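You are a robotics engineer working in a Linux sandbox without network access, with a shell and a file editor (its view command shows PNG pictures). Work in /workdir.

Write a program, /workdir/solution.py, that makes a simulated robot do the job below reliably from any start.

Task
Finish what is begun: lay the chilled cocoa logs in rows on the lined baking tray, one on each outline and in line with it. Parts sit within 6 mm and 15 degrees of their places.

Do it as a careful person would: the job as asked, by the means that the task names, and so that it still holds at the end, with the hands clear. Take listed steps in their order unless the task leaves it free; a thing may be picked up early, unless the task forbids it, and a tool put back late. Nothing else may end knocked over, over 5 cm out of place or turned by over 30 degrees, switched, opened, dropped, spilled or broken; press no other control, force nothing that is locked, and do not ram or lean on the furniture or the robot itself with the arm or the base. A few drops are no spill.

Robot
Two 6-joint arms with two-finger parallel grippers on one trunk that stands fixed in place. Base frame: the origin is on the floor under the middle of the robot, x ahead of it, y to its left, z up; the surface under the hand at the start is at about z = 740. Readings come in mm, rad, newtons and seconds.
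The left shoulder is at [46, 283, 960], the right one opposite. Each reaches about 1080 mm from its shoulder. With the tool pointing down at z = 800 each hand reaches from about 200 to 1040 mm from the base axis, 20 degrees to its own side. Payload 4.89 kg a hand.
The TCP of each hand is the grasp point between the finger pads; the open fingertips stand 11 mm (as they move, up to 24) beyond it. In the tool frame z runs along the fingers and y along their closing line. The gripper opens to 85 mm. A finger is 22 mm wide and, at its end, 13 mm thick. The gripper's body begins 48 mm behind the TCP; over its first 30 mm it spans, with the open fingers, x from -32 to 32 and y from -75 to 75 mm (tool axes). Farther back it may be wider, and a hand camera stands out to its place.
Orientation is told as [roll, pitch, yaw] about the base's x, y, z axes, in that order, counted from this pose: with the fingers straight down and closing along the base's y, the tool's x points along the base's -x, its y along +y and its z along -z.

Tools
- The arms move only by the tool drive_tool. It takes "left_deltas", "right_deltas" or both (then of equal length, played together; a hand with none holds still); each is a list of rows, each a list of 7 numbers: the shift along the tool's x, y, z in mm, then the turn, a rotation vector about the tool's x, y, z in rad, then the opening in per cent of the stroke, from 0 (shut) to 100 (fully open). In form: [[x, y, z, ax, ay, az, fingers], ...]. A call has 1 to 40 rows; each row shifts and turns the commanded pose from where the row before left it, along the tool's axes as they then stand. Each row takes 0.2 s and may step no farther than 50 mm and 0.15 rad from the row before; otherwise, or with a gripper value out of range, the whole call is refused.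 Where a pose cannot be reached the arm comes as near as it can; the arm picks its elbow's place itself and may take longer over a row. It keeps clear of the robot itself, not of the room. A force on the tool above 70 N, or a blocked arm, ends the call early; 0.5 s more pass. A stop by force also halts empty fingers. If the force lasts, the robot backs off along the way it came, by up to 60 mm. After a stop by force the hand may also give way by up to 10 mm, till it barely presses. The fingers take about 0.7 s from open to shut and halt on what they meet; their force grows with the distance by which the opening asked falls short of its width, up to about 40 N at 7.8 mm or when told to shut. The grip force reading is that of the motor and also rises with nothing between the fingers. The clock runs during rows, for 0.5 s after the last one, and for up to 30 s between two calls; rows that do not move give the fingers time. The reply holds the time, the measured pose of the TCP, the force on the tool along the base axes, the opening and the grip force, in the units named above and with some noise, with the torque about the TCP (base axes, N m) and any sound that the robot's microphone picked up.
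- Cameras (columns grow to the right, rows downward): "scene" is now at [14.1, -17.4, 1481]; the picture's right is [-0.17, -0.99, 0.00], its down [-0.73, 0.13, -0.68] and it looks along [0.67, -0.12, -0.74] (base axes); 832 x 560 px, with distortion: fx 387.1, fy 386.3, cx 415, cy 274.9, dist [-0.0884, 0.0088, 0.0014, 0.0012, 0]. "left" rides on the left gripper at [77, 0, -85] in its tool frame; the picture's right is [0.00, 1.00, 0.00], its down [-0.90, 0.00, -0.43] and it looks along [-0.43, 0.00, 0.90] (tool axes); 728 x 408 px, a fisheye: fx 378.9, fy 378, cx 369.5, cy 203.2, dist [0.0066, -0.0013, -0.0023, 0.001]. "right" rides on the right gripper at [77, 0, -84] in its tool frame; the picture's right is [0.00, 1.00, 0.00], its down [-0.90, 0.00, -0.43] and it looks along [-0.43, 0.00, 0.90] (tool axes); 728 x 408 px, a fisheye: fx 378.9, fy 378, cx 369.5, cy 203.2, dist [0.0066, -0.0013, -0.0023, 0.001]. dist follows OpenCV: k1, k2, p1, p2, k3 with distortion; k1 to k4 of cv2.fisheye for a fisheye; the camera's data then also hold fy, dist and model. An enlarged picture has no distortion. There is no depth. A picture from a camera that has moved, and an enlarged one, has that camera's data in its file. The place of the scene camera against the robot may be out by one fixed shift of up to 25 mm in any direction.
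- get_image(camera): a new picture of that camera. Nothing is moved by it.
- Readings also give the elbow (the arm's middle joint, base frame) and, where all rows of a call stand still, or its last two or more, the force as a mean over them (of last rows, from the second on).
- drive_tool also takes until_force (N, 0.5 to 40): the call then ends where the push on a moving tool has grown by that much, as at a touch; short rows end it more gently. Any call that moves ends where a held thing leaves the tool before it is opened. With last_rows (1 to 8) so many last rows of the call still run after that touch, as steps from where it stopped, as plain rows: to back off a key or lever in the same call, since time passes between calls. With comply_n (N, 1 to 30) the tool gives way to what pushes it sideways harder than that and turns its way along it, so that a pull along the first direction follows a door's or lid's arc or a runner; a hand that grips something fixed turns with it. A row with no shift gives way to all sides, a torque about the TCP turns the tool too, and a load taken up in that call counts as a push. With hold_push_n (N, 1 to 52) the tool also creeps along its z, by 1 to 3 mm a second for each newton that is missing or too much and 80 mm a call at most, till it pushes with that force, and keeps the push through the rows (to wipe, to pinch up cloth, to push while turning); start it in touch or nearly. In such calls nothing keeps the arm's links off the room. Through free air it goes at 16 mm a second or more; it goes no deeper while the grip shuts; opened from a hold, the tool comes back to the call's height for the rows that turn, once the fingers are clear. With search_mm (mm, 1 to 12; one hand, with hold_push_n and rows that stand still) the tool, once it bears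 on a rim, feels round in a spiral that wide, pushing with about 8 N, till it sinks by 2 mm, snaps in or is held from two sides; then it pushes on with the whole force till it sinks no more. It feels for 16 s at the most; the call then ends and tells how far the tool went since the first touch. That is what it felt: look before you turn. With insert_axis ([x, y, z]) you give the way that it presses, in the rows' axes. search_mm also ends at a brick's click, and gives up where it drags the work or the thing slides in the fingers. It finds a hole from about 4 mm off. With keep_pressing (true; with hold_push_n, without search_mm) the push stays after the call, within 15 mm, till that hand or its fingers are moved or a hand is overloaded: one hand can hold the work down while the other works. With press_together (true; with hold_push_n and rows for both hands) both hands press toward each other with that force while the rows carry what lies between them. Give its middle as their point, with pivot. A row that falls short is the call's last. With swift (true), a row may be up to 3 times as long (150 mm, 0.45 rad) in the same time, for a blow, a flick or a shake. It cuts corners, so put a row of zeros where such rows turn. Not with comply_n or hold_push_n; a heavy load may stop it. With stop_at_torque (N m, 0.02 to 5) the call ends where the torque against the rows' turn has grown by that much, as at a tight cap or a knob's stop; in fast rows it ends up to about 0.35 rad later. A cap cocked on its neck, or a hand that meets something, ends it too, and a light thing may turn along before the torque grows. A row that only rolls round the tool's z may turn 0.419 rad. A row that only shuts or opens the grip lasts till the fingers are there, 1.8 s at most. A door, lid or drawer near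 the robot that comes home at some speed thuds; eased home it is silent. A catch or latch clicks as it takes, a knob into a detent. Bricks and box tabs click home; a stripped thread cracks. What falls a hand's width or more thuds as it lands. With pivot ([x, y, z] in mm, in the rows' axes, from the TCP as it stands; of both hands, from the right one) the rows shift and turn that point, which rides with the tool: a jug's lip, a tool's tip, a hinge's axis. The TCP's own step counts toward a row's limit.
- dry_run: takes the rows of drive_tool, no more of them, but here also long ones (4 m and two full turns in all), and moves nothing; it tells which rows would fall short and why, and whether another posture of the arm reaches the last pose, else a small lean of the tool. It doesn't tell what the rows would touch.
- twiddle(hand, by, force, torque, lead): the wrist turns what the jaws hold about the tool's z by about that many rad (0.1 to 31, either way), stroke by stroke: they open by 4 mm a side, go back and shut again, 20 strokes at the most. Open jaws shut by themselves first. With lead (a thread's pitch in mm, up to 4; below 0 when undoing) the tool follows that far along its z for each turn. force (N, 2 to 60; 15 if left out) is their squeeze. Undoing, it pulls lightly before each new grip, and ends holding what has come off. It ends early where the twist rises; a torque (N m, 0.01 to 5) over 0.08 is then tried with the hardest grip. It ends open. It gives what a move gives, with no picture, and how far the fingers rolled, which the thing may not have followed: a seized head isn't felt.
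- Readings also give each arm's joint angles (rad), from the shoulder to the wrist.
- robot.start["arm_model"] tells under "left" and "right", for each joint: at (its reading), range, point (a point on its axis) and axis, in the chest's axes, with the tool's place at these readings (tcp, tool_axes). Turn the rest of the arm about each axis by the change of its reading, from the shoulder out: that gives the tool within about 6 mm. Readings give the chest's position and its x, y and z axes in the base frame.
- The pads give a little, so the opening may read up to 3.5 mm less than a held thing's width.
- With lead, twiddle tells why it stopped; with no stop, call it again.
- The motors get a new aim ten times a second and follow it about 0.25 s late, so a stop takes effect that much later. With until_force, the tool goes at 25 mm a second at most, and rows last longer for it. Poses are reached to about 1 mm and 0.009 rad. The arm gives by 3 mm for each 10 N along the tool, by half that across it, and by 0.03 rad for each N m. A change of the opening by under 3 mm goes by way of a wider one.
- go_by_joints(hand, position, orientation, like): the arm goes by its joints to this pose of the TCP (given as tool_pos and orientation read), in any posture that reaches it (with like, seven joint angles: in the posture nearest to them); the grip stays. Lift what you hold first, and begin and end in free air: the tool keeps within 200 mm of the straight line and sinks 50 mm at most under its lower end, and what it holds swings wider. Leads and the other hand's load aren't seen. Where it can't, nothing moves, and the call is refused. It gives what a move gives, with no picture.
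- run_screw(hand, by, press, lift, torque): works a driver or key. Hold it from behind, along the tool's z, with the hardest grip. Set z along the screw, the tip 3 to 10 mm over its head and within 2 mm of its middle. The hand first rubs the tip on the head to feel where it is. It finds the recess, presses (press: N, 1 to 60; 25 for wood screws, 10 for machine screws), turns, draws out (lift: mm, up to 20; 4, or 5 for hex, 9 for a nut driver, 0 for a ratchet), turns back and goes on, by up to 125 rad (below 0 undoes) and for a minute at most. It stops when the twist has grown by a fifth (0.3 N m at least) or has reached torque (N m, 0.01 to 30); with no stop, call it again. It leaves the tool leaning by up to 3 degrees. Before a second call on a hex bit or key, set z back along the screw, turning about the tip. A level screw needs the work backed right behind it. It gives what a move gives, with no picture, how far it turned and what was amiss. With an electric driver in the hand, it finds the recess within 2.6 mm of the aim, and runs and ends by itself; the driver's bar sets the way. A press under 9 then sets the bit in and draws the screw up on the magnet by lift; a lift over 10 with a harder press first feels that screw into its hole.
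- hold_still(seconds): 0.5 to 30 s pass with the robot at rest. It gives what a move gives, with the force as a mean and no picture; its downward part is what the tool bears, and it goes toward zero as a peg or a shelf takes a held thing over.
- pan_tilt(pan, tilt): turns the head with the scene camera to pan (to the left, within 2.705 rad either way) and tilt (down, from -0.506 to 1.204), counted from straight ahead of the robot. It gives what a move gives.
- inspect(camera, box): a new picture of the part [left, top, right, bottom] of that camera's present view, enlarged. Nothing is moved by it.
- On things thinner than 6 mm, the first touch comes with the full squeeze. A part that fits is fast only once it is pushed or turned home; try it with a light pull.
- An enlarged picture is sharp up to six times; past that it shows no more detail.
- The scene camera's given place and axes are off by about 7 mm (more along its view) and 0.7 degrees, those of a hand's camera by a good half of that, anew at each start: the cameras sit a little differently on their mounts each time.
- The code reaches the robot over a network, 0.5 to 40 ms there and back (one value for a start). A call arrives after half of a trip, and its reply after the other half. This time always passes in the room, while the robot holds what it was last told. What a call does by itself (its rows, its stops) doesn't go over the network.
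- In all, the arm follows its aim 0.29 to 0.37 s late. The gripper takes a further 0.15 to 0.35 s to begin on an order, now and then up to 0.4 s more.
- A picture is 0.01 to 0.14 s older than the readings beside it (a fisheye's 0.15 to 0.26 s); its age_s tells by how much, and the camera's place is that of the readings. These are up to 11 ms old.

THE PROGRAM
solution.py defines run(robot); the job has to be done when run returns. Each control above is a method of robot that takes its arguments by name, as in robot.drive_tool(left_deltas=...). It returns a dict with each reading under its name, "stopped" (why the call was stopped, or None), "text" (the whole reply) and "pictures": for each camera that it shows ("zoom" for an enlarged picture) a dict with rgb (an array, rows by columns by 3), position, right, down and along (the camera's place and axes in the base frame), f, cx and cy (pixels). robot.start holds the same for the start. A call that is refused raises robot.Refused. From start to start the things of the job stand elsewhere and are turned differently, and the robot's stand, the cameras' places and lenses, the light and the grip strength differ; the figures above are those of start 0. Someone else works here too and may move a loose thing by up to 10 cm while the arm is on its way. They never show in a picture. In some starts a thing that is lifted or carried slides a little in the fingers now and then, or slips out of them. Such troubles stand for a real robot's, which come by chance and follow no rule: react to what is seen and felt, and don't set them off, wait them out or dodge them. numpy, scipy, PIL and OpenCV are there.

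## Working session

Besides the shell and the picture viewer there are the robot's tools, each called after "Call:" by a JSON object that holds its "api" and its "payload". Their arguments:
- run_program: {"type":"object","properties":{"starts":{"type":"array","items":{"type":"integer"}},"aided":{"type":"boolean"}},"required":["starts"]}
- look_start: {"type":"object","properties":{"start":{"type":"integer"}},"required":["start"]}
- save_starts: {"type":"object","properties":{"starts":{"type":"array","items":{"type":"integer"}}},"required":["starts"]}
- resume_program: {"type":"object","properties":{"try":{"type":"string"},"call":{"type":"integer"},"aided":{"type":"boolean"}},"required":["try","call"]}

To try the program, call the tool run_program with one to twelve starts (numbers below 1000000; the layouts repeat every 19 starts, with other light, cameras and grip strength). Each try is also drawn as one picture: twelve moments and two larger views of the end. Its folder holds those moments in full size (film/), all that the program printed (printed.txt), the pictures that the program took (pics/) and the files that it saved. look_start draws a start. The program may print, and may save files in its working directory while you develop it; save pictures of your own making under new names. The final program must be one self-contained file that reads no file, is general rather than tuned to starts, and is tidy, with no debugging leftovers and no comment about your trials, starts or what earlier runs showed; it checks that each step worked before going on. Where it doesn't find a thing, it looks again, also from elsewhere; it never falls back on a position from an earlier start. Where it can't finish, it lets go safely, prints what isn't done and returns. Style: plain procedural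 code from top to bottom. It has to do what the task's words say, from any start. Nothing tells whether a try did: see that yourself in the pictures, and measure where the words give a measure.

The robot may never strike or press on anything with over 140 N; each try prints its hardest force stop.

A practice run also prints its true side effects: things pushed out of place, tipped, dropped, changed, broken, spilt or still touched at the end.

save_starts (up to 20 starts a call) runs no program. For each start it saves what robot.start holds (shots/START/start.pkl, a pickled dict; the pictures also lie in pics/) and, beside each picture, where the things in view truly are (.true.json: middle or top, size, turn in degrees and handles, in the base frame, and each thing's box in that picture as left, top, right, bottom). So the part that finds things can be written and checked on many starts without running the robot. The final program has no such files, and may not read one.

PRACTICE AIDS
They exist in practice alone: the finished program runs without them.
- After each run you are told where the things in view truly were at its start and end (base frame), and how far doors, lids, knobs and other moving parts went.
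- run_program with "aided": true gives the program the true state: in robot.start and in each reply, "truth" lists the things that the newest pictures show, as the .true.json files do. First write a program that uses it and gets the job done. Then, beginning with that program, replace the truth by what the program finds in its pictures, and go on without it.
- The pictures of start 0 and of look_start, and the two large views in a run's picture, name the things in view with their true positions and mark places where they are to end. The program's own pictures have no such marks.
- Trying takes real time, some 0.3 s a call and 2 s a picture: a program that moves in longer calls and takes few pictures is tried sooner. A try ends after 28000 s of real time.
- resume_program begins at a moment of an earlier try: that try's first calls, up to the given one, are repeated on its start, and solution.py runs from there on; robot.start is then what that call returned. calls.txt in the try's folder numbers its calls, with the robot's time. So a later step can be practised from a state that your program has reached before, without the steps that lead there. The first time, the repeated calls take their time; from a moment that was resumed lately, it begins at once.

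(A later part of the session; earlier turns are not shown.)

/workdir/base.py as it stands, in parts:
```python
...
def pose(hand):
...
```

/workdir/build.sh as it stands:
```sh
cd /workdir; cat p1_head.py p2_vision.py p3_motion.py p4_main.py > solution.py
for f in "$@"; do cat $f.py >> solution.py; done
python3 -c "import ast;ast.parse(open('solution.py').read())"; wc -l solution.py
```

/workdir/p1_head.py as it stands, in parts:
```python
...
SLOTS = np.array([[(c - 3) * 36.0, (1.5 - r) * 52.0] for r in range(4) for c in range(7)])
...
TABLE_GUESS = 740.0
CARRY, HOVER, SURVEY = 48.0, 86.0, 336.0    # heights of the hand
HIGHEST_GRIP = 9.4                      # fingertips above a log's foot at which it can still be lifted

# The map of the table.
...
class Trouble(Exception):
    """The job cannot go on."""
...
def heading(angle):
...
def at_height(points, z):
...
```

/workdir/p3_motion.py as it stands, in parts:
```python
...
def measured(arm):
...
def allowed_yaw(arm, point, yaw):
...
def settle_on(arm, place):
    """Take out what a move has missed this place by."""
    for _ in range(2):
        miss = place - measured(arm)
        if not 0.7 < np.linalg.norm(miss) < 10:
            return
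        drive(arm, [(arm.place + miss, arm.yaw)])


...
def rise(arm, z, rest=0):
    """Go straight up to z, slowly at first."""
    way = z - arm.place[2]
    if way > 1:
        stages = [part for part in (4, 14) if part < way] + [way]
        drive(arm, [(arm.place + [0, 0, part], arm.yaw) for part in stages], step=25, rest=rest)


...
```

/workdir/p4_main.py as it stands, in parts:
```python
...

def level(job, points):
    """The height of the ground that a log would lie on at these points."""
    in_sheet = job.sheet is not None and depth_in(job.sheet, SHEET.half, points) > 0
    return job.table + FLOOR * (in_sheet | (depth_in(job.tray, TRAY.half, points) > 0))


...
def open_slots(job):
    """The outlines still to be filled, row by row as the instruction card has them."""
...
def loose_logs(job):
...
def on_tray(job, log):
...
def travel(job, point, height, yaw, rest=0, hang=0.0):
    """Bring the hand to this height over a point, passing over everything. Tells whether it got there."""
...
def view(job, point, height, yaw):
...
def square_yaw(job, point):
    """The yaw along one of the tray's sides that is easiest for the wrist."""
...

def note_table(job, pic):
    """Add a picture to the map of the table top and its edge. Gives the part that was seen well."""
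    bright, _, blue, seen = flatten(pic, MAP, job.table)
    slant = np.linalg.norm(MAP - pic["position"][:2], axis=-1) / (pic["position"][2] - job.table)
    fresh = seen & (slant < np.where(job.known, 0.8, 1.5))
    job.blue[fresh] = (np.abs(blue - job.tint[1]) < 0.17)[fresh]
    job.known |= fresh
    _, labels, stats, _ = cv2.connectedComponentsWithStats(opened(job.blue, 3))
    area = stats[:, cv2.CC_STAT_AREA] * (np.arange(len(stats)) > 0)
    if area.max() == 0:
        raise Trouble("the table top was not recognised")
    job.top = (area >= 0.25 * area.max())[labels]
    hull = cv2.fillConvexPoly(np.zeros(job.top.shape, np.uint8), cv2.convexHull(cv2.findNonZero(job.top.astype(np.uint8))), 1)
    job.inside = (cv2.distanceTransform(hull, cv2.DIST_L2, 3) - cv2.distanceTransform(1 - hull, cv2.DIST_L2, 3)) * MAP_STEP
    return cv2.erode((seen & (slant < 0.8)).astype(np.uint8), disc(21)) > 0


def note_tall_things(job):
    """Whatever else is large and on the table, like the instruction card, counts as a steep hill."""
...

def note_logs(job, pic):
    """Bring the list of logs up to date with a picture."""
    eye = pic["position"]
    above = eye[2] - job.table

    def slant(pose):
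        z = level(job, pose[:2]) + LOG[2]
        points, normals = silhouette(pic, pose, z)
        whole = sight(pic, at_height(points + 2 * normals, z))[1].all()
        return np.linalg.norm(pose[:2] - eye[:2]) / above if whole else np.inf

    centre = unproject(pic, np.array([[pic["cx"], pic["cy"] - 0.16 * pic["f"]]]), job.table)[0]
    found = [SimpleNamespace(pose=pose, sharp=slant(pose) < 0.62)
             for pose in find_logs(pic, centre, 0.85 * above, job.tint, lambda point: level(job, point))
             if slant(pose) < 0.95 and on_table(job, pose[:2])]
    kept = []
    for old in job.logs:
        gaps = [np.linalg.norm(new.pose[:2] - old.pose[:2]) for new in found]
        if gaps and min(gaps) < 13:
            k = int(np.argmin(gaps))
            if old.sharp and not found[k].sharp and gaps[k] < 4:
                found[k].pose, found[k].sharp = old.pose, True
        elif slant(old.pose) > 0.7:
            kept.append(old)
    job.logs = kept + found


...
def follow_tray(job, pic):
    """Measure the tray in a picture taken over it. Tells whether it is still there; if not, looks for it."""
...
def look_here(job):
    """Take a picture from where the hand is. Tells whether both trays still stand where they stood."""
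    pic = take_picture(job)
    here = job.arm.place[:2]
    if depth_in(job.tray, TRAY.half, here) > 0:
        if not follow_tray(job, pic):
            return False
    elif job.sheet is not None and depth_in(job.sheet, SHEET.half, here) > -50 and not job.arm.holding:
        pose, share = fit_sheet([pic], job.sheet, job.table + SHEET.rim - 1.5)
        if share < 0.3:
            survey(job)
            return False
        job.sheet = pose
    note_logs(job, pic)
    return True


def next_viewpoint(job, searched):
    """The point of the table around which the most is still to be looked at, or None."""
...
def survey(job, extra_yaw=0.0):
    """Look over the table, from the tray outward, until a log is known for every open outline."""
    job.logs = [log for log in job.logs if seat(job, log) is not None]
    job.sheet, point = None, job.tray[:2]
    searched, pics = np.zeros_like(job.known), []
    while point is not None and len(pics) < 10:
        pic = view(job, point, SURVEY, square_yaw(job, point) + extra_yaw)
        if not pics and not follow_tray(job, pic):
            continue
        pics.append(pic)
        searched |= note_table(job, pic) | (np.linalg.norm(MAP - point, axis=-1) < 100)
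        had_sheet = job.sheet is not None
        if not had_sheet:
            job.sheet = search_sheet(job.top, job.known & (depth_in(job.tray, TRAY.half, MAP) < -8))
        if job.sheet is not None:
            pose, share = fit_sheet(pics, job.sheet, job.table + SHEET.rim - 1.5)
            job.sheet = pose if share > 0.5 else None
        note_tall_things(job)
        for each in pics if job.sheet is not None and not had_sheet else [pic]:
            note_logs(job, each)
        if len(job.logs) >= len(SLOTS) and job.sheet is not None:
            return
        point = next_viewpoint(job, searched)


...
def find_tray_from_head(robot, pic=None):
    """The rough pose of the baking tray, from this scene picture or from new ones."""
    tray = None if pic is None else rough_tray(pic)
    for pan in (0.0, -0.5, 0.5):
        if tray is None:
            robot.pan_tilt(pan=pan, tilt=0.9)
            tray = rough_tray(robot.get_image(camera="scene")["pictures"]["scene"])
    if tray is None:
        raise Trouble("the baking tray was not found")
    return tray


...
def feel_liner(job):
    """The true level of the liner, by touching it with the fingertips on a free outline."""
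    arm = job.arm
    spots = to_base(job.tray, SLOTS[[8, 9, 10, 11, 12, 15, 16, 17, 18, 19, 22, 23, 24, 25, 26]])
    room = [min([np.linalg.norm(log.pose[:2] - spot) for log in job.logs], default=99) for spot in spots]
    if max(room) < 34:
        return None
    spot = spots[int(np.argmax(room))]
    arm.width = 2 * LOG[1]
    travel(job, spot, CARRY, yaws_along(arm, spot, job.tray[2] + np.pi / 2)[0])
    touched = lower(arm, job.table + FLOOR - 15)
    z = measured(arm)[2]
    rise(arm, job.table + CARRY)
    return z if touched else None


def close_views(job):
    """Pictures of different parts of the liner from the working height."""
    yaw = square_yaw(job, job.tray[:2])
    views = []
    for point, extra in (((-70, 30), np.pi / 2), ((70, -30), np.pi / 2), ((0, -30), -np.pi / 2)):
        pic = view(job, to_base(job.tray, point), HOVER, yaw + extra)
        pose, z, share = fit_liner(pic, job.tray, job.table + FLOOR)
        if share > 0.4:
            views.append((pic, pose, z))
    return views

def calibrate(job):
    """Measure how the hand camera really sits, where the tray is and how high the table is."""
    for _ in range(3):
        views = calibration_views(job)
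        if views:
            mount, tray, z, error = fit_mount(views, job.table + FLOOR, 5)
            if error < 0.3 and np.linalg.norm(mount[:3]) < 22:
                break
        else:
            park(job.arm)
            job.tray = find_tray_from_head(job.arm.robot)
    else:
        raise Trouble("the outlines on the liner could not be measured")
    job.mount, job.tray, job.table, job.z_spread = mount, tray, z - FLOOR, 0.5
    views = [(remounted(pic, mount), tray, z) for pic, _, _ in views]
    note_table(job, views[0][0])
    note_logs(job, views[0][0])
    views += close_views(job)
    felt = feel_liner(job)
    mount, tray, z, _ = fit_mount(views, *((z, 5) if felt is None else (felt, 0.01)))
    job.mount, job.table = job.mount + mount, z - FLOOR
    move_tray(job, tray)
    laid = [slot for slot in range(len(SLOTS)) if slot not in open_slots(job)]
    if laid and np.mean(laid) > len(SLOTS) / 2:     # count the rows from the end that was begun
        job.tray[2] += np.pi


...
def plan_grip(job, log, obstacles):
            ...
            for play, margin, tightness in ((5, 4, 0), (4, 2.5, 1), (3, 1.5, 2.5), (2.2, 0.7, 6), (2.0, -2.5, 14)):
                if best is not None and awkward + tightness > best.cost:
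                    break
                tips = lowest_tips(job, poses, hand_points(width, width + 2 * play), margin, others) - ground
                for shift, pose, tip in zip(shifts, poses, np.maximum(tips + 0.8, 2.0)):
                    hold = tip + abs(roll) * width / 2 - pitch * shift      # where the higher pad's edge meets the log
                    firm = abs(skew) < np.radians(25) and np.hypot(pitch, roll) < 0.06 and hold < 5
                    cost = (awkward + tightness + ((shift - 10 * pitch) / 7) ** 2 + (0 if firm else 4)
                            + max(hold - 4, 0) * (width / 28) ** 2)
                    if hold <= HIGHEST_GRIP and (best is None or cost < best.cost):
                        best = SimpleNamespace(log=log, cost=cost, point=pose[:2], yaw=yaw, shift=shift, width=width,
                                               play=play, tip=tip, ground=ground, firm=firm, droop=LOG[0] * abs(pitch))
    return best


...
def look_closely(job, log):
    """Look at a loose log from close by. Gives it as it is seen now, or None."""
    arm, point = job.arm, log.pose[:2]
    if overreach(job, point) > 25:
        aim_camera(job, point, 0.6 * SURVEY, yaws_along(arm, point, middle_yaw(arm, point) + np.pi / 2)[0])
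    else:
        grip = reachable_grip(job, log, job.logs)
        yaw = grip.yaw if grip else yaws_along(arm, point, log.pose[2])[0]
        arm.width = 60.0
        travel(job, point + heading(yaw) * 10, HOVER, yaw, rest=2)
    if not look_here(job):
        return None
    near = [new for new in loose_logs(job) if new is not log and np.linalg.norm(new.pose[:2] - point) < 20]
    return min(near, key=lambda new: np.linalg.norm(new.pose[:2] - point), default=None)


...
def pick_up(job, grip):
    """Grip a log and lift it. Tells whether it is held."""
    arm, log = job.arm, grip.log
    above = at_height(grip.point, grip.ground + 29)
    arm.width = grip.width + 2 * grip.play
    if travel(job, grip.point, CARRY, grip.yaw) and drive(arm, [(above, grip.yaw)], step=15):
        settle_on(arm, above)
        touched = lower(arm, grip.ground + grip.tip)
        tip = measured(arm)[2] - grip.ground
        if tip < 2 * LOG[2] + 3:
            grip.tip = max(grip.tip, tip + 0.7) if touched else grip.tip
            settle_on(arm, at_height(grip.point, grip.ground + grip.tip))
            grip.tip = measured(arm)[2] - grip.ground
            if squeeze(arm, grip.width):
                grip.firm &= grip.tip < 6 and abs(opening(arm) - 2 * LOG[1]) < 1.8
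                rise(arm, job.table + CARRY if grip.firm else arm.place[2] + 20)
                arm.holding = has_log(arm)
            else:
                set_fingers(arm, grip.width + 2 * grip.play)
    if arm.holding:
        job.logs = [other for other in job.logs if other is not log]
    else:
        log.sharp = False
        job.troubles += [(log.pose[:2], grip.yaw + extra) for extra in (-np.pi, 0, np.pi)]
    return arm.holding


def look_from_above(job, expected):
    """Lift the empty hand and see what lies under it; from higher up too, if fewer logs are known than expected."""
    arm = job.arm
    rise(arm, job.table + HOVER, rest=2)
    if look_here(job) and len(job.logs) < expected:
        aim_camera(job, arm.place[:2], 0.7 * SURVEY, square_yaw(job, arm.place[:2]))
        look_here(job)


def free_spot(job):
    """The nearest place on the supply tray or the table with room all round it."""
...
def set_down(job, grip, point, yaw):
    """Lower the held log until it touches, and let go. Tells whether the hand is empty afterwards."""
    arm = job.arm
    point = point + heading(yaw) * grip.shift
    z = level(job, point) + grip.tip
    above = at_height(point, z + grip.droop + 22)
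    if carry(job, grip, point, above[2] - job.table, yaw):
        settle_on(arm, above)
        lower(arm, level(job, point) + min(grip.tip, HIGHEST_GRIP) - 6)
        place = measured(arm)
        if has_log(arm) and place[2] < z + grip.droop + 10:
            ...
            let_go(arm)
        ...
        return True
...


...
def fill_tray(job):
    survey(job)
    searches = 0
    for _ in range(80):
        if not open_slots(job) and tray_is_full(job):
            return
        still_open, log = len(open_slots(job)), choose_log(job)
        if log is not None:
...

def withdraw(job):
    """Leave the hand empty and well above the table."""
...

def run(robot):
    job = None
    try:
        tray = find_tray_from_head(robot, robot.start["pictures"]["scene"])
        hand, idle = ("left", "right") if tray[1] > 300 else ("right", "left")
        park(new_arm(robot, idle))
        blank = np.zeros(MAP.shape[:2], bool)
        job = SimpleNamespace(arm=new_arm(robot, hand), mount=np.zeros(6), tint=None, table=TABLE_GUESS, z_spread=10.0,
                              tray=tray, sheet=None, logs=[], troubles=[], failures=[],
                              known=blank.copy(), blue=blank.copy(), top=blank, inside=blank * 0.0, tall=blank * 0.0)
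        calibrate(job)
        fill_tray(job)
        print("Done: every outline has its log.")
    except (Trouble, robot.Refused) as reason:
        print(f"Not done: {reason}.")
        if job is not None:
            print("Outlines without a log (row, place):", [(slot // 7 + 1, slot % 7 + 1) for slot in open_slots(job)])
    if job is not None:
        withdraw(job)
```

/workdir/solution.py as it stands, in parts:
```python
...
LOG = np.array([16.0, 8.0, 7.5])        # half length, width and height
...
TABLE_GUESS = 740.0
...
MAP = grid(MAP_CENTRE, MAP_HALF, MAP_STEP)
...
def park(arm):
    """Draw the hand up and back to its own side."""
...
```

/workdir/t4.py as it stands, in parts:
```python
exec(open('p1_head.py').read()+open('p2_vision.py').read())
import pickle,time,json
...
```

View /workdir/runs/017_start55/film.png

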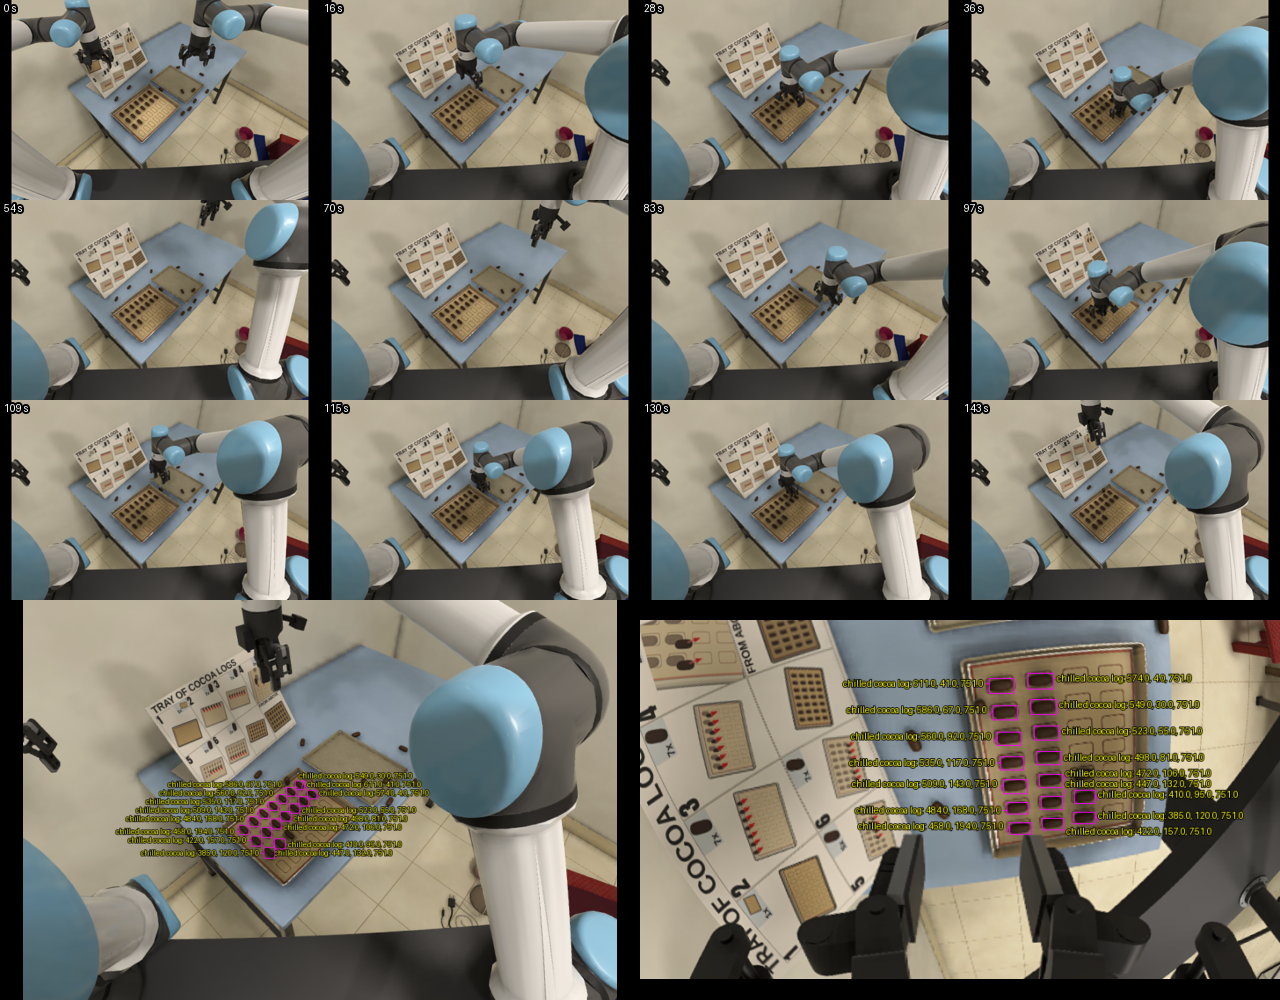

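```bash
cd /workdir && mkdir -p bak/c5 && cp p?_*.py bak/c5/ && python3 - <<'EOF'
import re
def sub(f,a,b):
    s=open(f).read(); assert s.count(a)==1,(f,a,s.count(a)); open(f,'w').write(s.replace(a,b))
m='p4_main.py'
sub('p1_head.py','''CARRY, HOVER, SURVEY = 48.0, 86.0, 336.0    # heights of the hand
''','''CARRY, HOVER, SURVEY = 48.0, 86.0, 336.0    # heights of the hand
APPROACH = 29.0                         # the last part of every way down, which is made by touch
''')
sub('p3_motion.py','''    """Take out what a move has missed this place by."""
    for _ in range(2):
        miss = place - measured(arm)
        if not 0.7 < np.linalg.norm(miss) < 10:
            return
''','''    """Take out what a move has missed this place by, unless something is in the way."""
    for _ in range(2):
        miss = place - measured(arm)
        if not 0.7 < np.linalg.norm(miss) < 10 or np.linalg.norm(arm.reading[arm.hand + "_contact_force"]) > 15:
            return
''')
sub(m,'''            note_table(job, pic)
            note_tall_things(job)
            note_logs(job, pic)
            return False
''','''            note_logs(job, pic)
            job.doubt = True
            return False
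''')
sub(m,'''        if share < 0.3:
            survey(job)
            return False
''','''        if share < 0.3:
            job.doubt = True
            return False
''')
sub(m,'''        if len(job.logs) >= len(SLOTS) and job.sheet is not None:
            return
        point = next_viewpoint(job, searched)
''','''        complete = len(job.logs) >= len(SLOTS) and job.sheet is not None
        point = None if complete else next_viewpoint(job, searched)
    job.doubt = False
''')
sub(m,'''    while point is not None and len(pics) < 10:
        pic = view(job, point, SURVEY, square_yaw(job, point) + extra_yaw)
        if not pics and not follow_tray(job, pic):
            continue
        pics.append(pic)
''','''    while point is not None and len(pics) < 10:
        pic = view(job, point, SURVEY, square_yaw(job, point) + extra_yaw)
        if not pics:
            follow_tray(job, pic)
        pics.append(pic)
''')
sub(m,'''    near = [new for new in loose_logs(job) if new is not log and np.linalg.norm(new.pose[:2] - point) < 20]
''','''    near = [new for new in loose_logs(job) if new is not log and np.linalg.norm(new.pose[:2] - point) < 20]
    job.doubt = not near and not on_tray(job, log)
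''')
sub(m,'''    above = at_height(grip.point, grip.ground + 29)
''','''    above = at_height(grip.point, grip.ground + APPROACH)
''')
sub(m,'''        tip = measured(arm)[2] - grip.ground
        if tip < 2''','''        tip = measured(arm)[2] - grip.ground
        job.doubt = touched and tip > grip.tip + 4
        if tip < 2''')
sub(m,'''    rise(arm, job.table + HOVER, rest=2)
    if look_here''','''    rise(arm, job.table + CARRY)
    travel(job, arm.place[:2] + 10 * heading(arm.yaw), HOVER, arm.yaw, rest=2)
    if look_here''')
sub(m,'''    above = at_height(point, z + grip.droop + 22)
''','''    above = at_height(point, z + grip.droop + APPROACH)
''')
sub(m,'''    rise(arm, job.table + CARRY)
    return False


def put_aside(job, grip):
    """Lay the held log in the open, where it can be gripped anew."""
    arm = job.arm
    for _ in range(3):
        spot = free_spot(job)
        if set_down(job, grip, spot, allowed_yaw(arm, spot, arm.yaw)):
            return
        job.logs.append(SimpleNamespace(pose=np.array([*spot, 0.0]), sharp=False))
    raise Trouble("there was no free place to put a log down")
''','''    rise(arm, job.table + CARRY)
    job.doubt = True
    return False


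def put_aside(job, grip):
    """Lay the held log in the open, where it can be gripped anew, or else back where it lay."""
    spot = free_spot(job)
    if not (set_down(job, grip, spot, allowed_yaw(job.arm, spot, job.arm.yaw))
            or set_down(job, grip, grip.log.pose[:2], grip.yaw)):
        raise Trouble("there was no free place to put a log down")
''')
sub(m,'''    survey(job)
    searches = 0
    for _ in range(80):
        if not open_slots''','''    searches = 0
    for _ in range(80):
        if job.doubt:       # something was not as it had been seen
            survey(job)
        if not open_slots''')
sub(m,"tray=tray, sheet=None, logs=[], troubles=[], failures=[],","tray=tray, sheet=None, logs=[], troubles=[], failures=[], doubt=True,")
EOF
grep -n "rise(" p3_motion.py p4_main.py; sed -n '/^def survey/,/^# ---/p' p4_main.py; ls runs/*/pics 2>/dev/null | head; df -h /workdir | tail -1
```

```text
p3_motion.py:150:def rise(arm, z, rest=0):
p4_main.py:342:    rise(arm, job.table + CARRY)
p4_main.py:485:                rise(arm, job.table + CARRY if grip.firm else arm.place[2] + 20)
p4_main.py:500:    rise(arm, job.table + CARRY)
p4_main.py:539:    rise(arm, job.table + CARRY)
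p4_main.py:629:    rise(arm, job.table + HOVER)
def survey(job, extra_yaw=0.0):
    """Look over the table, from the tray outward, until a log is known for every open outline."""
    job.logs = [log for log in job.logs if seat(job, log) is not None]
    job.sheet, point = None, job.tray[:2]
    searched, pics = np.zeros_like(job.known), []
    while point is not None and len(pics) < 10:
        pic = view(job, point, SURVEY, square_yaw(job, point) + extra_yaw)
        if not pics:
            follow_tray(job, pic)
        pics.append(pic)
        searched |= note_table(job, pic) | (np.linalg.norm(MAP - point, axis=-1) < 100)
        had_sheet = job.sheet is not None
        if not had_sheet:
            job.sheet = search_sheet(job.top, job.known & (depth_in(job.tray, TRAY.half, MAP) < -8))
        if job.sheet is not None:
            pose, share = fit_sheet(pics, job.sheet, job.table + SHEET.rim - 1.5)
            job.sheet = pose if share > 0.5 else None
        note_tall_things(job)
        for each in pics if job.sheet is not None and not had_sheet else [pic]:
            note_logs(job, each)
        complete = len(job.logs) >= len(SLOTS) and job.sheet is not None
        point = None if complete else next_viewpoint(job, searched)
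    job.doubt = False


# ---------------------------------------------------------------- getting ready
001_zoom.png
002_zoom.png
003_zoom.png
006_zoom.png
/dev/vda        252G  1.9G   80G   3% /
```

```bash
cd /workdir && python3 - <<'EOF'
def sub(f,a,b):
    s=open(f).read(); assert s.count(a)==1,(f,a,s.count(a)); open(f,'w').write(s.replace(a,b))
sub('p3_motion.py','def rise(arm, z, rest=0):','def rise(arm, z):')
sub('p3_motion.py','step=25, rest=rest)','step=25)')
EOF
sh build.sh dev moved; cat summ.sh
```

```text
1308 solution.py
# unusual lines of dev logs
for d in "$@"; do echo "== $d"; awk '
/calibrated|touch \(empty\) above goal by 1[0-9]/ {next}
/pick .* firm True/ && !/None/ {next}
/-> seen|put aside|sheet share/ {next}
/-> slot/ { s=$0; sub(/.*off \[/,"",s); gsub(/\]|deg/,"",s); split(s,a," "); if (a[1]*a[1]+a[2]*a[2]<6.3 && a[3]*a[3]<25) next }
{ sub(/sheet \[.*\] \[\(.*/,""); print substr($0,1,170)}' $d/log.txt | head -${N:-30}; done
```

Call:
{"api": "run_program", "payload": {"starts": [55,48,49,39,40]}}

```text
start 55: the program ran to its end; ended at 601 s after 448 calls; force stops 0; side effects: none; picture: runs/018_start55/film.png
truly, at the start (base frame, mm): chilled cocoa log middle [458.0, 194.0, 751.0], turned -45.0 degrees; chilled cocoa log middle [484.0, 168.0, 751.0], turned -45.0 degrees; chilled cocoa log middle [509.0, 143.0, 751.0], turned -45.0 degrees; chilled cocoa log middle [535.0, 117.0, 751.0], turned -45.0 degrees; chilled cocoa log middle [560.0, 92.0, 751.0], turned -45.0 degrees; chilled cocoa log middle [585.0, 66.0, 751.0], turned -45.0 degrees; chilled cocoa log middle [611.0, 41.0, 751.0], turned -45.0 degrees; chilled cocoa log middle [421.0, 157.0, 751.0], turned -45.0 degrees; chilled cocoa log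 middle [447.0, 132.0, 751.0], turned -45.0 degrees; chilled cocoa log middle [472.0, 106.0, 751.0], turned -45.0 degrees; chilled cocoa log middle [498.0, 81.0, 751.0], turned -45.0 degrees; chilled cocoa log middle [523.0, 55.0, 751.0], turned -45.0 degrees; chilled cocoa log middle [549.0, 30.0, 751.0], turned -45.0 degrees; chilled cocoa log middle [574.0, 4.0, 751.0], turned -45.0 degrees; chilled cocoa log middle [385.0, 120.0, 751.0], turned -45.0 degrees; chilled cocoa log middle [410.0, 95.0, 751.0], turned -45.0 degrees
truly, at the end (base frame, mm): chilled cocoa log middle [458.0, 194.0, 751.0], turned -45.0 degrees; chilled cocoa log middle [484.0, 168.0, 751.0], turned -45.0 degrees; chilled cocoa log middle [509.0, 143.0, 751.0], turned -45.0 degrees; chilled cocoa log middle [535.0, 117.0, 751.0], turned -45.0 degrees; chilled cocoa log middle [560.0, 92.0, 751.0], turned -45.0 degrees; chilled cocoa log middle [585.0, 66.0, 751.0], turned -45.0 degrees; chilled cocoa log middle [611.0, 41.0, 751.0], turned -45.0 degrees; chilled cocoa log middle [421.0, 157.0, 751.0], turned -45.0 degrees; chilled cocoa log middle [447.0, 132.0, 751.0], turned -45.0 degrees; chilled cocoa log middle [472.0, 106.0, 751.0], turned -45.0 degrees; chilled cocoa log middle [498.0, 81.0, 751.0], turned -45.0 degrees; chilled cocoa log middle [523.0, 55.0, 751.0], turned -45.0 degrees; chilled cocoa log middle [549.0, 30.0, 751.0], turned -45.0 degrees; chilled cocoa log middle [574.0, 4.0, 751.0], turned -45.0 degrees; chilled cocoa log middle [385.0, 120.0, 751.0], turned -45.0 degrees; chilled cocoa log middle [410.0, 95.0, 751.0], turned -45.0 degrees
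Done: every outline has its log.

start 48: the program ran to its end; ended at 748 s after 522 calls; force stops 0; side effects: none; picture: runs/018_start48/film.png
truly, at the start (base frame, mm): chilled cocoa log middle [461.0, 163.0, 751.0], turned -90.0 degrees; chilled cocoa log middle [461.0, 127.0, 751.0], turned -90.0 degrees; chilled cocoa log middle [461.0, 91.0, 751.0], turned -90.0 degrees; chilled cocoa log middle [461.0, 55.0, 751.0], turned -90.0 degrees; chilled cocoa log middle [461.0, 19.0, 751.0], turned -90.0 degrees; chilled cocoa log middle [461.0, -17.0, 751.0], turned -90.0 degrees; chilled cocoa log middle [461.0, -53.0, 751.0], turned -90.0 degrees; chilled cocoa log middle [409.0, 163.0, 751.0], turned -90.0 degrees; chilled cocoa log middle [409.0, 127.0, 751.0], turned -90.0 degrees; chilled cocoa log middle [409.0, 91.0, 751.0], turned -90.0 degrees; chilled cocoa log middle [409.0, 55.0, 751.0], turned -90.0 degrees; chilled cocoa log middle [409.0, 19.0, 751.0], turned -90.0 degrees; chilled cocoa log middle [409.0, -17.0, 751.0], turned -90.0 degrees; chilled cocoa log middle [409.0, -53.0, 751.0], turned -90.0 degrees; chilled cocoa log middle [357.0, 163.0, 751.0], turned -90.0 degrees; chilled cocoa log middle [357.0, 127.0, 751.0], turned -90.0 degrees
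truly, at the end (base frame, mm): chilled cocoa log middle [461.0, 163.0, 751.0], turned -90.0 degrees; chilled cocoa log middle [461.0, 127.0, 751.0], turned -90.0 degrees; chilled cocoa log middle [461.0, 91.0, 751.0], turned -90.0 degrees; chilled cocoa log middle [461.0, 55.0, 751.0], turned -90.0 degrees; chilled cocoa log middle [461.0, 19.0, 751.0], turned -90.0 degrees; chilled cocoa log middle [461.0, -17.0, 751.0], turned -90.0 degrees; chilled cocoa log middle [461.0, -53.0, 751.0], turned -90.0 degrees; chilled cocoa log middle [409.0, 163.0, 751.0], turned -90.0 degrees; chilled cocoa log middle [409.0, 127.0, 751.0], turned -90.0 degrees; chilled cocoa log middle [409.0, 91.0, 751.0], turned -90.0 degrees; chilled cocoa log middle [409.0, 55.0, 751.0], turned -90.0 degrees; chilled cocoa log middle [409.0, 19.0, 751.0], turned -90.0 degrees; chilled cocoa log middle [409.0, -17.0, 751.0], turned -90.0 degrees; chilled cocoa log middle [409.0, -53.0, 751.0], turned -90.0 degrees; chilled cocoa log middle [357.0, 163.0, 751.0], turned -90.0 degrees; chilled cocoa log middle [357.0, 127.0, 751.0], turned -90.0 degrees
Done: every outline has its log.

start 49: the program ran to its end; ended at 659 s after 478 calls; force stops 0; side effects: none; picture: runs/018_start49/film.png
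truly, at the start (base frame, mm): chilled cocoa log middle [564.0, 158.0, 751.0], turned -45.0 degrees; chilled cocoa log middle [590.0, 133.0, 751.0], turned -45.0 degrees; chilled cocoa log middle [615.0, 107.0, 751.0], turned -45.0 degrees; chilled cocoa log middle [641.0, 82.0, 751.0], turned -45.0 degrees; chilled cocoa log middle [666.0, 57.0, 751.0], turned -45.0 degrees; chilled cocoa log middle [692.0, 31.0, 751.0], turned -45.0 degrees; chilled cocoa log middle [717.0, 6.0, 751.0], turned -45.0 degrees; chilled cocoa log middle [528.0, 122.0, 751.0], turned -45.0 degrees; chilled cocoa log middle [553.0, 96.0, 751.0], turned -45.0 degrees; chilled cocoa log middle [578.0, 71.0, 751.0], turned -45.0 degrees; chilled cocoa log middle [604.0, 45.0, 751.0], turned -45.0 degrees; chilled cocoa log middle [629.0, 20.0, 751.0], turned -45.0 degrees; chilled cocoa log middle [655.0, -6.0, 751.0], turned -45.0 degrees; chilled cocoa log middle [680.0, -31.0, 751.0], turned -45.0 degrees; chilled cocoa log middle [491.0, 85.0, 751.0], turned -45.0 degrees; chilled cocoa log middle [516.0, 59.0, 751.0], turned -45.0 degrees
truly, at the end (base frame, mm): chilled cocoa log middle [564.0, 158.0, 751.0], turned -45.0 degrees; chilled cocoa log middle [590.0, 133.0, 751.0], turned -45.0 degrees; chilled cocoa log middle [615.0, 107.0, 751.0], turned -45.0 degrees; chilled cocoa log middle [641.0, 82.0, 751.0], turned -45.0 degrees; chilled cocoa log middle [666.0, 57.0, 751.0], turned -45.0 degrees; chilled cocoa log middle [692.0, 31.0, 751.0], turned -45.0 degrees; chilled cocoa log middle [717.0, 6.0, 751.0], turned -45.0 degrees; chilled cocoa log middle [528.0, 122.0, 751.0], turned -45.0 degrees; chilled cocoa log middle [553.0, 96.0, 751.0], turned -45.0 degrees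; chilled cocoa log middle [578.0, 71.0, 751.0], turned -45.0 degrees; chilled cocoa log middle [604.0, 45.0, 751.0], turned -45.0 degrees; chilled cocoa log middle [629.0, 20.0, 751.0], turned -45.0 degrees; chilled cocoa log middle [655.0, -6.0, 751.0], turned -45.0 degrees; chilled cocoa log middle [680.0, -31.0, 751.0], turned -45.0 degrees; chilled cocoa log middle [491.0, 85.0, 751.0], turned -45.0 degrees; chilled cocoa log middle [516.0, 59.0, 751.0], turned -45.0 degrees
Done: every outline has its log.

start 39: the program ran to its end; ended at 747 s after 548 calls; force stops 0; side effects: none; picture: runs/018_start39/film.png
truly, at the start (base frame, mm): chilled cocoa log middle [600.0, 123.0, 751.0], turned -45.0 degrees; chilled cocoa log middle [625.0, 98.0, 751.0], turned -45.0 degrees; chilled cocoa log middle [651.0, 72.0, 751.0], turned -45.0 degrees; chilled cocoa log middle [676.0, 47.0, 751.0], turned -45.0 degrees; chilled cocoa log middle [701.0, 21.0, 751.0], turned -45.0 degrees; chilled cocoa log middle [727.0, -4.0, 751.0], turned -45.0 degrees; chilled cocoa log middle [752.0, -30.0, 751.0], turned -45.0 degrees; chilled cocoa log middle [563.0, 86.0, 751.0], turned -45.0 degrees; chilled cocoa log middle [588.0, 61.0, 751.0], turned -45.0 degrees; chilled cocoa log middle [614.0, 35.0, 751.0], turned -45.0 degrees; chilled cocoa log middle [639.0, 10.0, 751.0], turned -45.0 degrees; chilled cocoa log middle [665.0, -16.0, 751.0], turned -45.0 degrees; chilled cocoa log middle [690.0, -41.0, 751.0], turned -45.0 degrees; chilled cocoa log middle [716.0, -66.0, 751.0], turned -45.0 degrees; chilled cocoa log middle [526.0, 49.0, 751.0], turned -45.0 degrees; chilled cocoa log middle [552.0, 24.0, 751.0], turned -45.0 degrees
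truly, at the end (base frame, mm): chilled cocoa log middle [600.0, 123.0, 751.0], turned -45.0 degrees; chilled cocoa log middle [625.0, 98.0, 751.0], turned -45.0 degrees; chilled cocoa log middle [651.0, 72.0, 751.0], turned -45.0 degrees; chilled cocoa log middle [676.0, 47.0, 751.0], turned -45.0 degrees; chilled cocoa log middle [701.0, 21.0, 751.0], turned -45.0 degrees; chilled cocoa log middle [727.0, -4.0, 751.0], turned -45.0 degrees; chilled cocoa log middle [752.0, -30.0, 751.0], turned -45.0 degrees; chilled cocoa log middle [563.0, 86.0, 751.0], turned -45.0 degrees; chilled cocoa log middle [588.0, 61.0, 751.0], turned -45.0 degrees; chilled cocoa log middle [614.0, 35.0, 751.0], turned -45.0 degrees; chilled cocoa log middle [639.0, 10.0, 751.0], turned -45.0 degrees; chilled cocoa log middle [665.0, -16.0, 751.0], turned -45.0 degrees; chilled cocoa log middle [690.0, -41.0, 751.0], turned -45.0 degrees; chilled cocoa log middle [716.0, -66.0, 751.0], turned -45.0 degrees; chilled cocoa log middle [526.0, 50.0, 751.0], turned -45.0 degrees; chilled cocoa log middle [552.0, 24.0, 751.0], turned -45.0 degrees
Done: every outline has its log.

start 40: the program ran to its end; ended at 582 s after 426 calls; force stops 0; side effects: none; picture: runs/018_start40/film.png
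truly, at the start (base frame, mm): chilled cocoa log middle [494.0, 158.0, 751.0], turned -45.0 degrees; chilled cocoa log middle [519.0, 133.0, 751.0], turned -45.0 degrees; chilled cocoa log middle [544.0, 107.0, 751.0], turned -45.0 degrees; chilled cocoa log middle [570.0, 82.0, 751.0], turned -45.0 degrees; chilled cocoa log middle [595.0, 57.0, 751.0], turned -45.0 degrees; chilled cocoa log middle [621.0, 31.0, 751.0], turned -45.0 degrees; chilled cocoa log middle [646.0, 6.0, 751.0], turned -45.0 degrees; chilled cocoa log middle [457.0, 122.0, 751.0], turned -45.0 degrees; chilled cocoa log middle [482.0, 96.0, 751.0], turned -45.0 degrees; chilled cocoa log middle [508.0, 71.0, 751.0], turned -45.0 degrees; chilled cocoa log middle [533.0, 45.0, 751.0], turned -45.0 degrees; chilled cocoa log middle [559.0, 20.0, 751.0], turned -45.0 degrees; chilled cocoa log middle [584.0, -6.0, 751.0], turned -45.0 degrees; chilled cocoa log middle [610.0, -31.0, 751.0], turned -45.0 degrees; chilled cocoa log middle [420.0, 85.0, 751.0], turned -45.0 degrees; chilled cocoa log middle [445.0, 59.0, 751.0], turned -45.0 degrees
truly, at the end (base frame, mm): chilled cocoa log middle [494.0, 158.0, 751.0], turned -45.0 degrees; chilled cocoa log middle [519.0, 133.0, 751.0], turned -45.0 degrees; chilled cocoa log middle [544.0, 107.0, 751.0], turned -45.0 degrees; chilled cocoa log middle [570.0, 82.0, 751.0], turned -45.0 degrees; chilled cocoa log middle [595.0, 57.0, 751.0], turned -45.0 degrees; chilled cocoa log middle [621.0, 31.0, 751.0], turned -45.0 degrees; chilled cocoa log middle [646.0, 6.0, 751.0], turned -45.0 degrees; chilled cocoa log middle [457.0, 122.0, 751.0], turned -45.0 degrees; chilled cocoa log middle [482.0, 96.0, 751.0], turned -45.0 degrees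; chilled cocoa log middle [508.0, 71.0, 751.0], turned -45.0 degrees; chilled cocoa log middle [533.0, 45.0, 751.0], turned -45.0 degrees; chilled cocoa log middle [559.0, 20.0, 751.0], turned -45.0 degrees; chilled cocoa log middle [584.0, -6.0, 751.0], turned -45.0 degrees; chilled cocoa log middle [610.0, -31.0, 751.0], turned -45.0 degrees; chilled cocoa log middle [420.0, 85.0, 751.0], turned -45.0 degrees; chilled cocoa log middle [445.0, 59.0, 751.0], turned -45.0 degrees
Done: every outline has its log.
```

```bash
cd /workdir; N=60 sh summ.sh runs/018_start* | grep -v "low liner\|belief\|nothing loose\|relocated\|survey" | cut -c1-170
```

```text
== runs/018_start39
[96s] pick [205.9 182.8] pic 13 cost 5.6 shift 0 w 16 play 5 tip 8.7 firm False yaw 0.92  held 13.1 4.8
[176s] pick [130.5 219.3] pic 25 cost 4.0 shift 0 w 16 play 5 tip 3.3 firm False yaw 1.90  held 16.2 13.7
[306s] pick [ 259.  -145.5] pic 42 cost 5.5 shift 0 w 32 play 5 tip 2.4 firm False yaw 0.63  held 31.9 13.1
[383s] pick [ 339.5 -115.7] pic 53 cost 5.6 shift 0 w 16 play 5 tip 9.2 firm False yaw 1.96 FAILED None held 25.4 0.1
[422s] pick [369.5 -52.8] pic 60 cost 5.6 shift 0 w 16 play 5 tip 9.6 firm False yaw 1.12 FAILED None held 25.9 0.0
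[441s] pick [247.1 234.6] pic 62 cost 5.2 shift 6 w 18 play 5 tip 6.2 firm False yaw 1.20  held 16.5 8.2
[532s] pick [388.8 191.8] pic 70 cost 4.8 shift -6 w 16 play 5 tip 5.4 firm False yaw 2.85  held 16.1 13.0
[590s] pick [433.5 138.9] pic 75 cost 4.4 shift 2 w 16 play 5 tip 3.6 firm False yaw 0.04  held 16.0 13.5
[645s] pick [ 339.9 -116. ] pic 80 cost 8.8 shift 6 w 32 play 5 tip 2.4 firm False yaw 0.74  held 32.9 16.3
[700s] pick [368.9 -52.8] pic 85 cost 6.9 shift -6 w 32 play 5 tip 3.0 firm False yaw -0.65  held 33.1 13.8
END [747s] open [] logs 28 worst 1.5 2.1 real 519 pics 90
== runs/018_start40
[107s] pick [198.4  79.9] pic 17 cost 5.6 shift 0 w 16 play 5 tip 8.9 firm False yaw -0.06  held 13.4 4.2
[257s]     -> slot 18 off [-0.3 -2.6] -1.1deg pic 46 logs 28 open 9
[462s] pick [296.4 137.8] pic 75 cost 5.6 shift 0 w 16 play 5 tip 9.8 firm False yaw -0.28 FAILED None held 12.9 3.0
END [582s] open [] logs 28 worst 2.5 1.2 real 432 pics 90
== runs/018_start48
[34s]   touch (empty) above goal by 9.1
  unreachable [215.2  70.2 742.1] -1.26
  unreachable [215.2  70.2 742.1] 1.88
[85s]     -> slot 16 off [ 0.6 -6. ] -0.0deg pic 13 logs 28 open 12
[304s] pick [209.9 130.9] pic 52 cost 5.6 shift 0 w 16 play 5 tip 8.8 firm False yaw 0.80  held 13.4 7.6
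  unreachable [304.7 271.  743.9] -0.0
[436s]     -> slot 19 off [ 0.2 -3. ] -1.1deg pic 71 logs 28 open 7
[483s] pick [ 402.8 -171.5] pic 75 cost 6.6 shift -6 w 32 play 5 tip 7.5 firm False yaw 0.12  held 32.3 20.6
[545s] pick [421.7 -54.6] pic 80 cost 4.7 shift -2 w 16 play 5 tip 4.8 firm False yaw 1.47  held 16.3 23.5
[637s] pick [ 442.  -111.5] pic 88 cost 4.6 shift -4 w 16 play 5 tip 5.0 firm False yaw -0.22  held 16.0 21.6
END [748s] open [] logs 28 worst 3.0 3.3 real 526 pics 99
== runs/018_start49
[320s] pick [315.6 134.3] pic 50 cost 4.2 shift 2 w 16 play 5 tip 2.6 firm False yaw 0.59  held 16.1 18.8
[461s] pick [336.  206.6] pic 71 cost 4.3 shift 2 w 16 play 5 tip 4.8 firm False yaw 0.90  held 15.7 19.3
[551s] pick [405.9 237. ] pic 79 cost 6.7 shift 6 w 32 play 5 tip 6.5 firm False yaw 0.79  held 32.0 18.6
[616s] pick [358.7 281.8] pic 84 cost 8.4 shift 6 w 26 play 5 tip 7.9 firm False yaw 0.42  held 16.2 15.5
END [659s] open [] logs 28 worst 1.5 3.2 real 465 pics 89
== runs/018_start55
[104s] pick [184.   37.3] pic 17 cost 5.8 shift 4 w 32 play 5 tip 1.7 firm False yaw 2.16  held 32.4 28.7
[153s]     -> slot 17 off [0.4 4.9] 0.0deg pic 23 logs 28 open 11
[244s] pick [ 242.7 -158.7] pic 40 cost 5.5 shift 0 w 32 play 5 tip 2.4 firm False yaw 0.94  held 31.9 24.2
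[413s] pick [ 304.1 -105.7] pic 62 cost 5.5 shift 0 w 32 play 5 tip 2.2 firm False yaw 0.77  held 32.0 25.1
END [601s] open [] logs 28 worst 1.4 2.2 real 422 pics 82
```

```bash
cd /workdir && cat runs/01[35678]_start*/log.txt | grep " pick " | python3 -c "
import sys,re
R=[]
for l in sys.stdin:
    m=re.search(r'cost (\S+) shift (\S+) w (\S+) play (\S+) tip (\S+) firm (\S+).*held (\S+) (\S+)',l)
    if m: R.append((float(m[3]),float(m[5]),'FAILED' in l,float(m[7]),float(m[8]),float(m[1])))
print(len(R))
for name,f in (('cross',lambda r:r[0]<22),('skew',lambda r:22<=r[0]<30),('long',lambda r:r[0]>=30)):
    for lo,hi in ((0,4),(4,6),(6,7.5),(7.5,8.5),(8.5,9),(9,9.5),(9.5,20)):
        s=[r for r in R if f(r) and lo<=r[1]<hi]
        if s: print(name,lo,hi,len(s),'fail',sum(r[2] for r in s),'weak',sum((not r[2]) and r[3]<14.5 for r in s))
"
cat runs/01[35678]_start*/log.txt | grep -h "> slot" | python3 -c "
import sys,re,numpy as np
R=np.array([[float(x) for x in re.search(r'off \[\s*(\S+)\s+(\S+?)\s*\] (\S+)deg',l).groups()] for l in sys.stdin])
R=R[np.abs(R[:,:2]).max(1)<7]
print(len(R),R.mean(0),R.std(0),np.percentile(np.hypot(R[:,0],R[:,1]),[50,90,99]))"
```

```text
664
cross 0 4 566 fail 0 weak 0
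cross 4 6 15 fail 0 weak 0
cross 6 7.5 6 fail 0 weak 0
cross 7.5 8.5 5 fail 0 weak 3
cross 8.5 9 11 fail 1 weak 8
cross 9 9.5 6 fail 1 weak 4
cross 9.5 20 7 fail 4 weak 0
skew 0 4 2 fail 0 weak 0
skew 6 7.5 3 fail 0 weak 0
skew 7.5 8.5 1 fail 0 weak 0
skew 8.5 9 1 fail 0 weak 1
skew 9 9.5 2 fail 1 weak 0
long 0 4 30 fail 0 weak 0
long 4 6 2 fail 0 weak 0
long 6 7.5 3 fail 0 weak 0
long 7.5 8.5 3 fail 0 weak 0
long 9 9.5 1 fail 0 weak 0
348 [ 0.11350575 -0.14425287 -0.46350575] [0.8338157  1.10422192 2.08360218] [0.92195445 1.89154629 5.03230233]
```

```bash
cd /workdir && python3 - <<'EOF'
def sub(f,a,b):
    s=open(f).read(); assert s.count(a)==1,(f,a,s.count(a)); open(f,'w').write(s.replace(a,b))
m='p4_main.py'
sub(m,"+ max(hold - 4, 0) * (width / 28) ** 2)","+ max(hold - 4, 0) * (width / 28) ** 2 + 2.5 * max(hold - LOG[2], 0))")
s=open(m).read()
s=s[:s.index('def run(robot):')]+'''def run(robot):
    tray = find_tray_from_head(robot, robot.start["pictures"]["scene"])
    if tray is None:
        print("Not done: the baking tray was not found, so no log was laid.")
        return
    arms = [new_arm(robot, hand) for hand in (("left", "right") if tray[1] > 300 else ("right", "left"))]
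    unfilled = "not known"
    for arm, idle in (arms, arms[::-1]):    # the second arm takes over what the first one cannot do
        job = new_job(arm, tray)
        try:
            park(idle)
            calibrate(job)
            fill_tray(job)
            withdraw(job)
            print("Done: every outline has its log.")
            return
        except (Trouble, robot.Refused) as reason:
            print(f"The {arm.hand} arm gives up: {reason}.")
            withdraw(job)
        if job.logs:
            tray, unfilled = job.tray, [(slot // 7 + 1, slot % 7 + 1) for slot in open_slots(job)]
    print("Not done. Outlines without a well laid log (row, place):", unfilled)
'''
open(m,'w').write(s)
sub(m,'''def level(job, points):''','''def new_job(arm, tray):
    """All that one arm learns while it works, beginning with the rough pose of the baking tray."""
    blank = np.zeros(MAP.shape[:2], bool)
    return SimpleNamespace(
        arm=arm, mount=np.zeros(6),                     # how the hand camera really sits
        table=TABLE_GUESS, z_spread=10.0, tint=None,    # the table's height, how unsure that is, and its colour
        tray=tray, sheet=None, logs=[],                 # the baking tray, the supply tray and every log seen
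        known=blank.copy(), blue=blank.copy(),          # on the map: seen at all, seen in the table's colour,
        top=blank, inside=blank * 0.0, tall=blank * 0.0,    # bare table, distance from its edge, height of other things
        troubles=[], failures=[],                       # grips (place, yaw) and places at which a pick went wrong
        doubt=True)                                     # whether the table has to be looked over


def level(job, points):''')
sub(m,'''    """The rough pose of the baking tray, from this scene picture or from new ones."""''','''    """The rough pose of the baking tray, from this scene picture or from new ones. None if none shows it."""''')
sub(m,'''    if tray is None:
        raise Trouble("the baking tray was not found")
    return tray
''','''    return tray
''')
sub(m,'''            job.tray = find_tray_from_head(job.arm.robot)
''','''            tray = find_tray_from_head(job.arm.robot)
            job.tray = job.tray if tray is None else tray
''')
sub(m,"        if job.doubt:       # something was not as it had been seen\n","        if job.doubt:\n")
EOF
cat > left.py <<'EOF'

_new0 = new_arm
def new_arm(robot, hand): return _new0(robot, 'left' if hand == 'right' else 'right')
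EOF
sh build.sh dev left; cat > lint.py <<'EOF'
import ast,sys
src=open('solution.py').read(); t=ast.parse(src)
loads={n.id for n in ast.walk(t) if isinstance(n,ast.Name) and isinstance(n.ctx,ast.Load)}
for n in t.body:
    names=[n.name] if isinstance(n,(ast.FunctionDef,ast.ClassDef)) else [x.id for x in ast.walk(n) if isinstance(x,ast.Name) and isinstance(x.ctx,ast.Store)] if isinstance(n,ast.Assign) else [a.asname or a.name for a in n.names] if isinstance(n,(ast.Import,ast.ImportFrom)) else []
    for x in names:
        if x not in loads and x!='run': print('unused',x)
    if isinstance(n,ast.FunctionDef):
        l={x.id for x in ast.walk(n) if isinstance(x,ast.Name) and isinstance(x.ctx,ast.Load)}
        for x in {x.id for x in ast.walk(n) if isinstance(x,ast.Name) and isinstance(x.ctx,ast.Store)}|{a.arg for a in n.args.args}:
            if x not in l and x!='_': print('unused local',n.name,x)
for i,l in enumerate(src.split('\n'),1):
    if len(l)>120: print(i,len(l),l.strip()[:60])
EOF
```

```text
1307 solution.py
```

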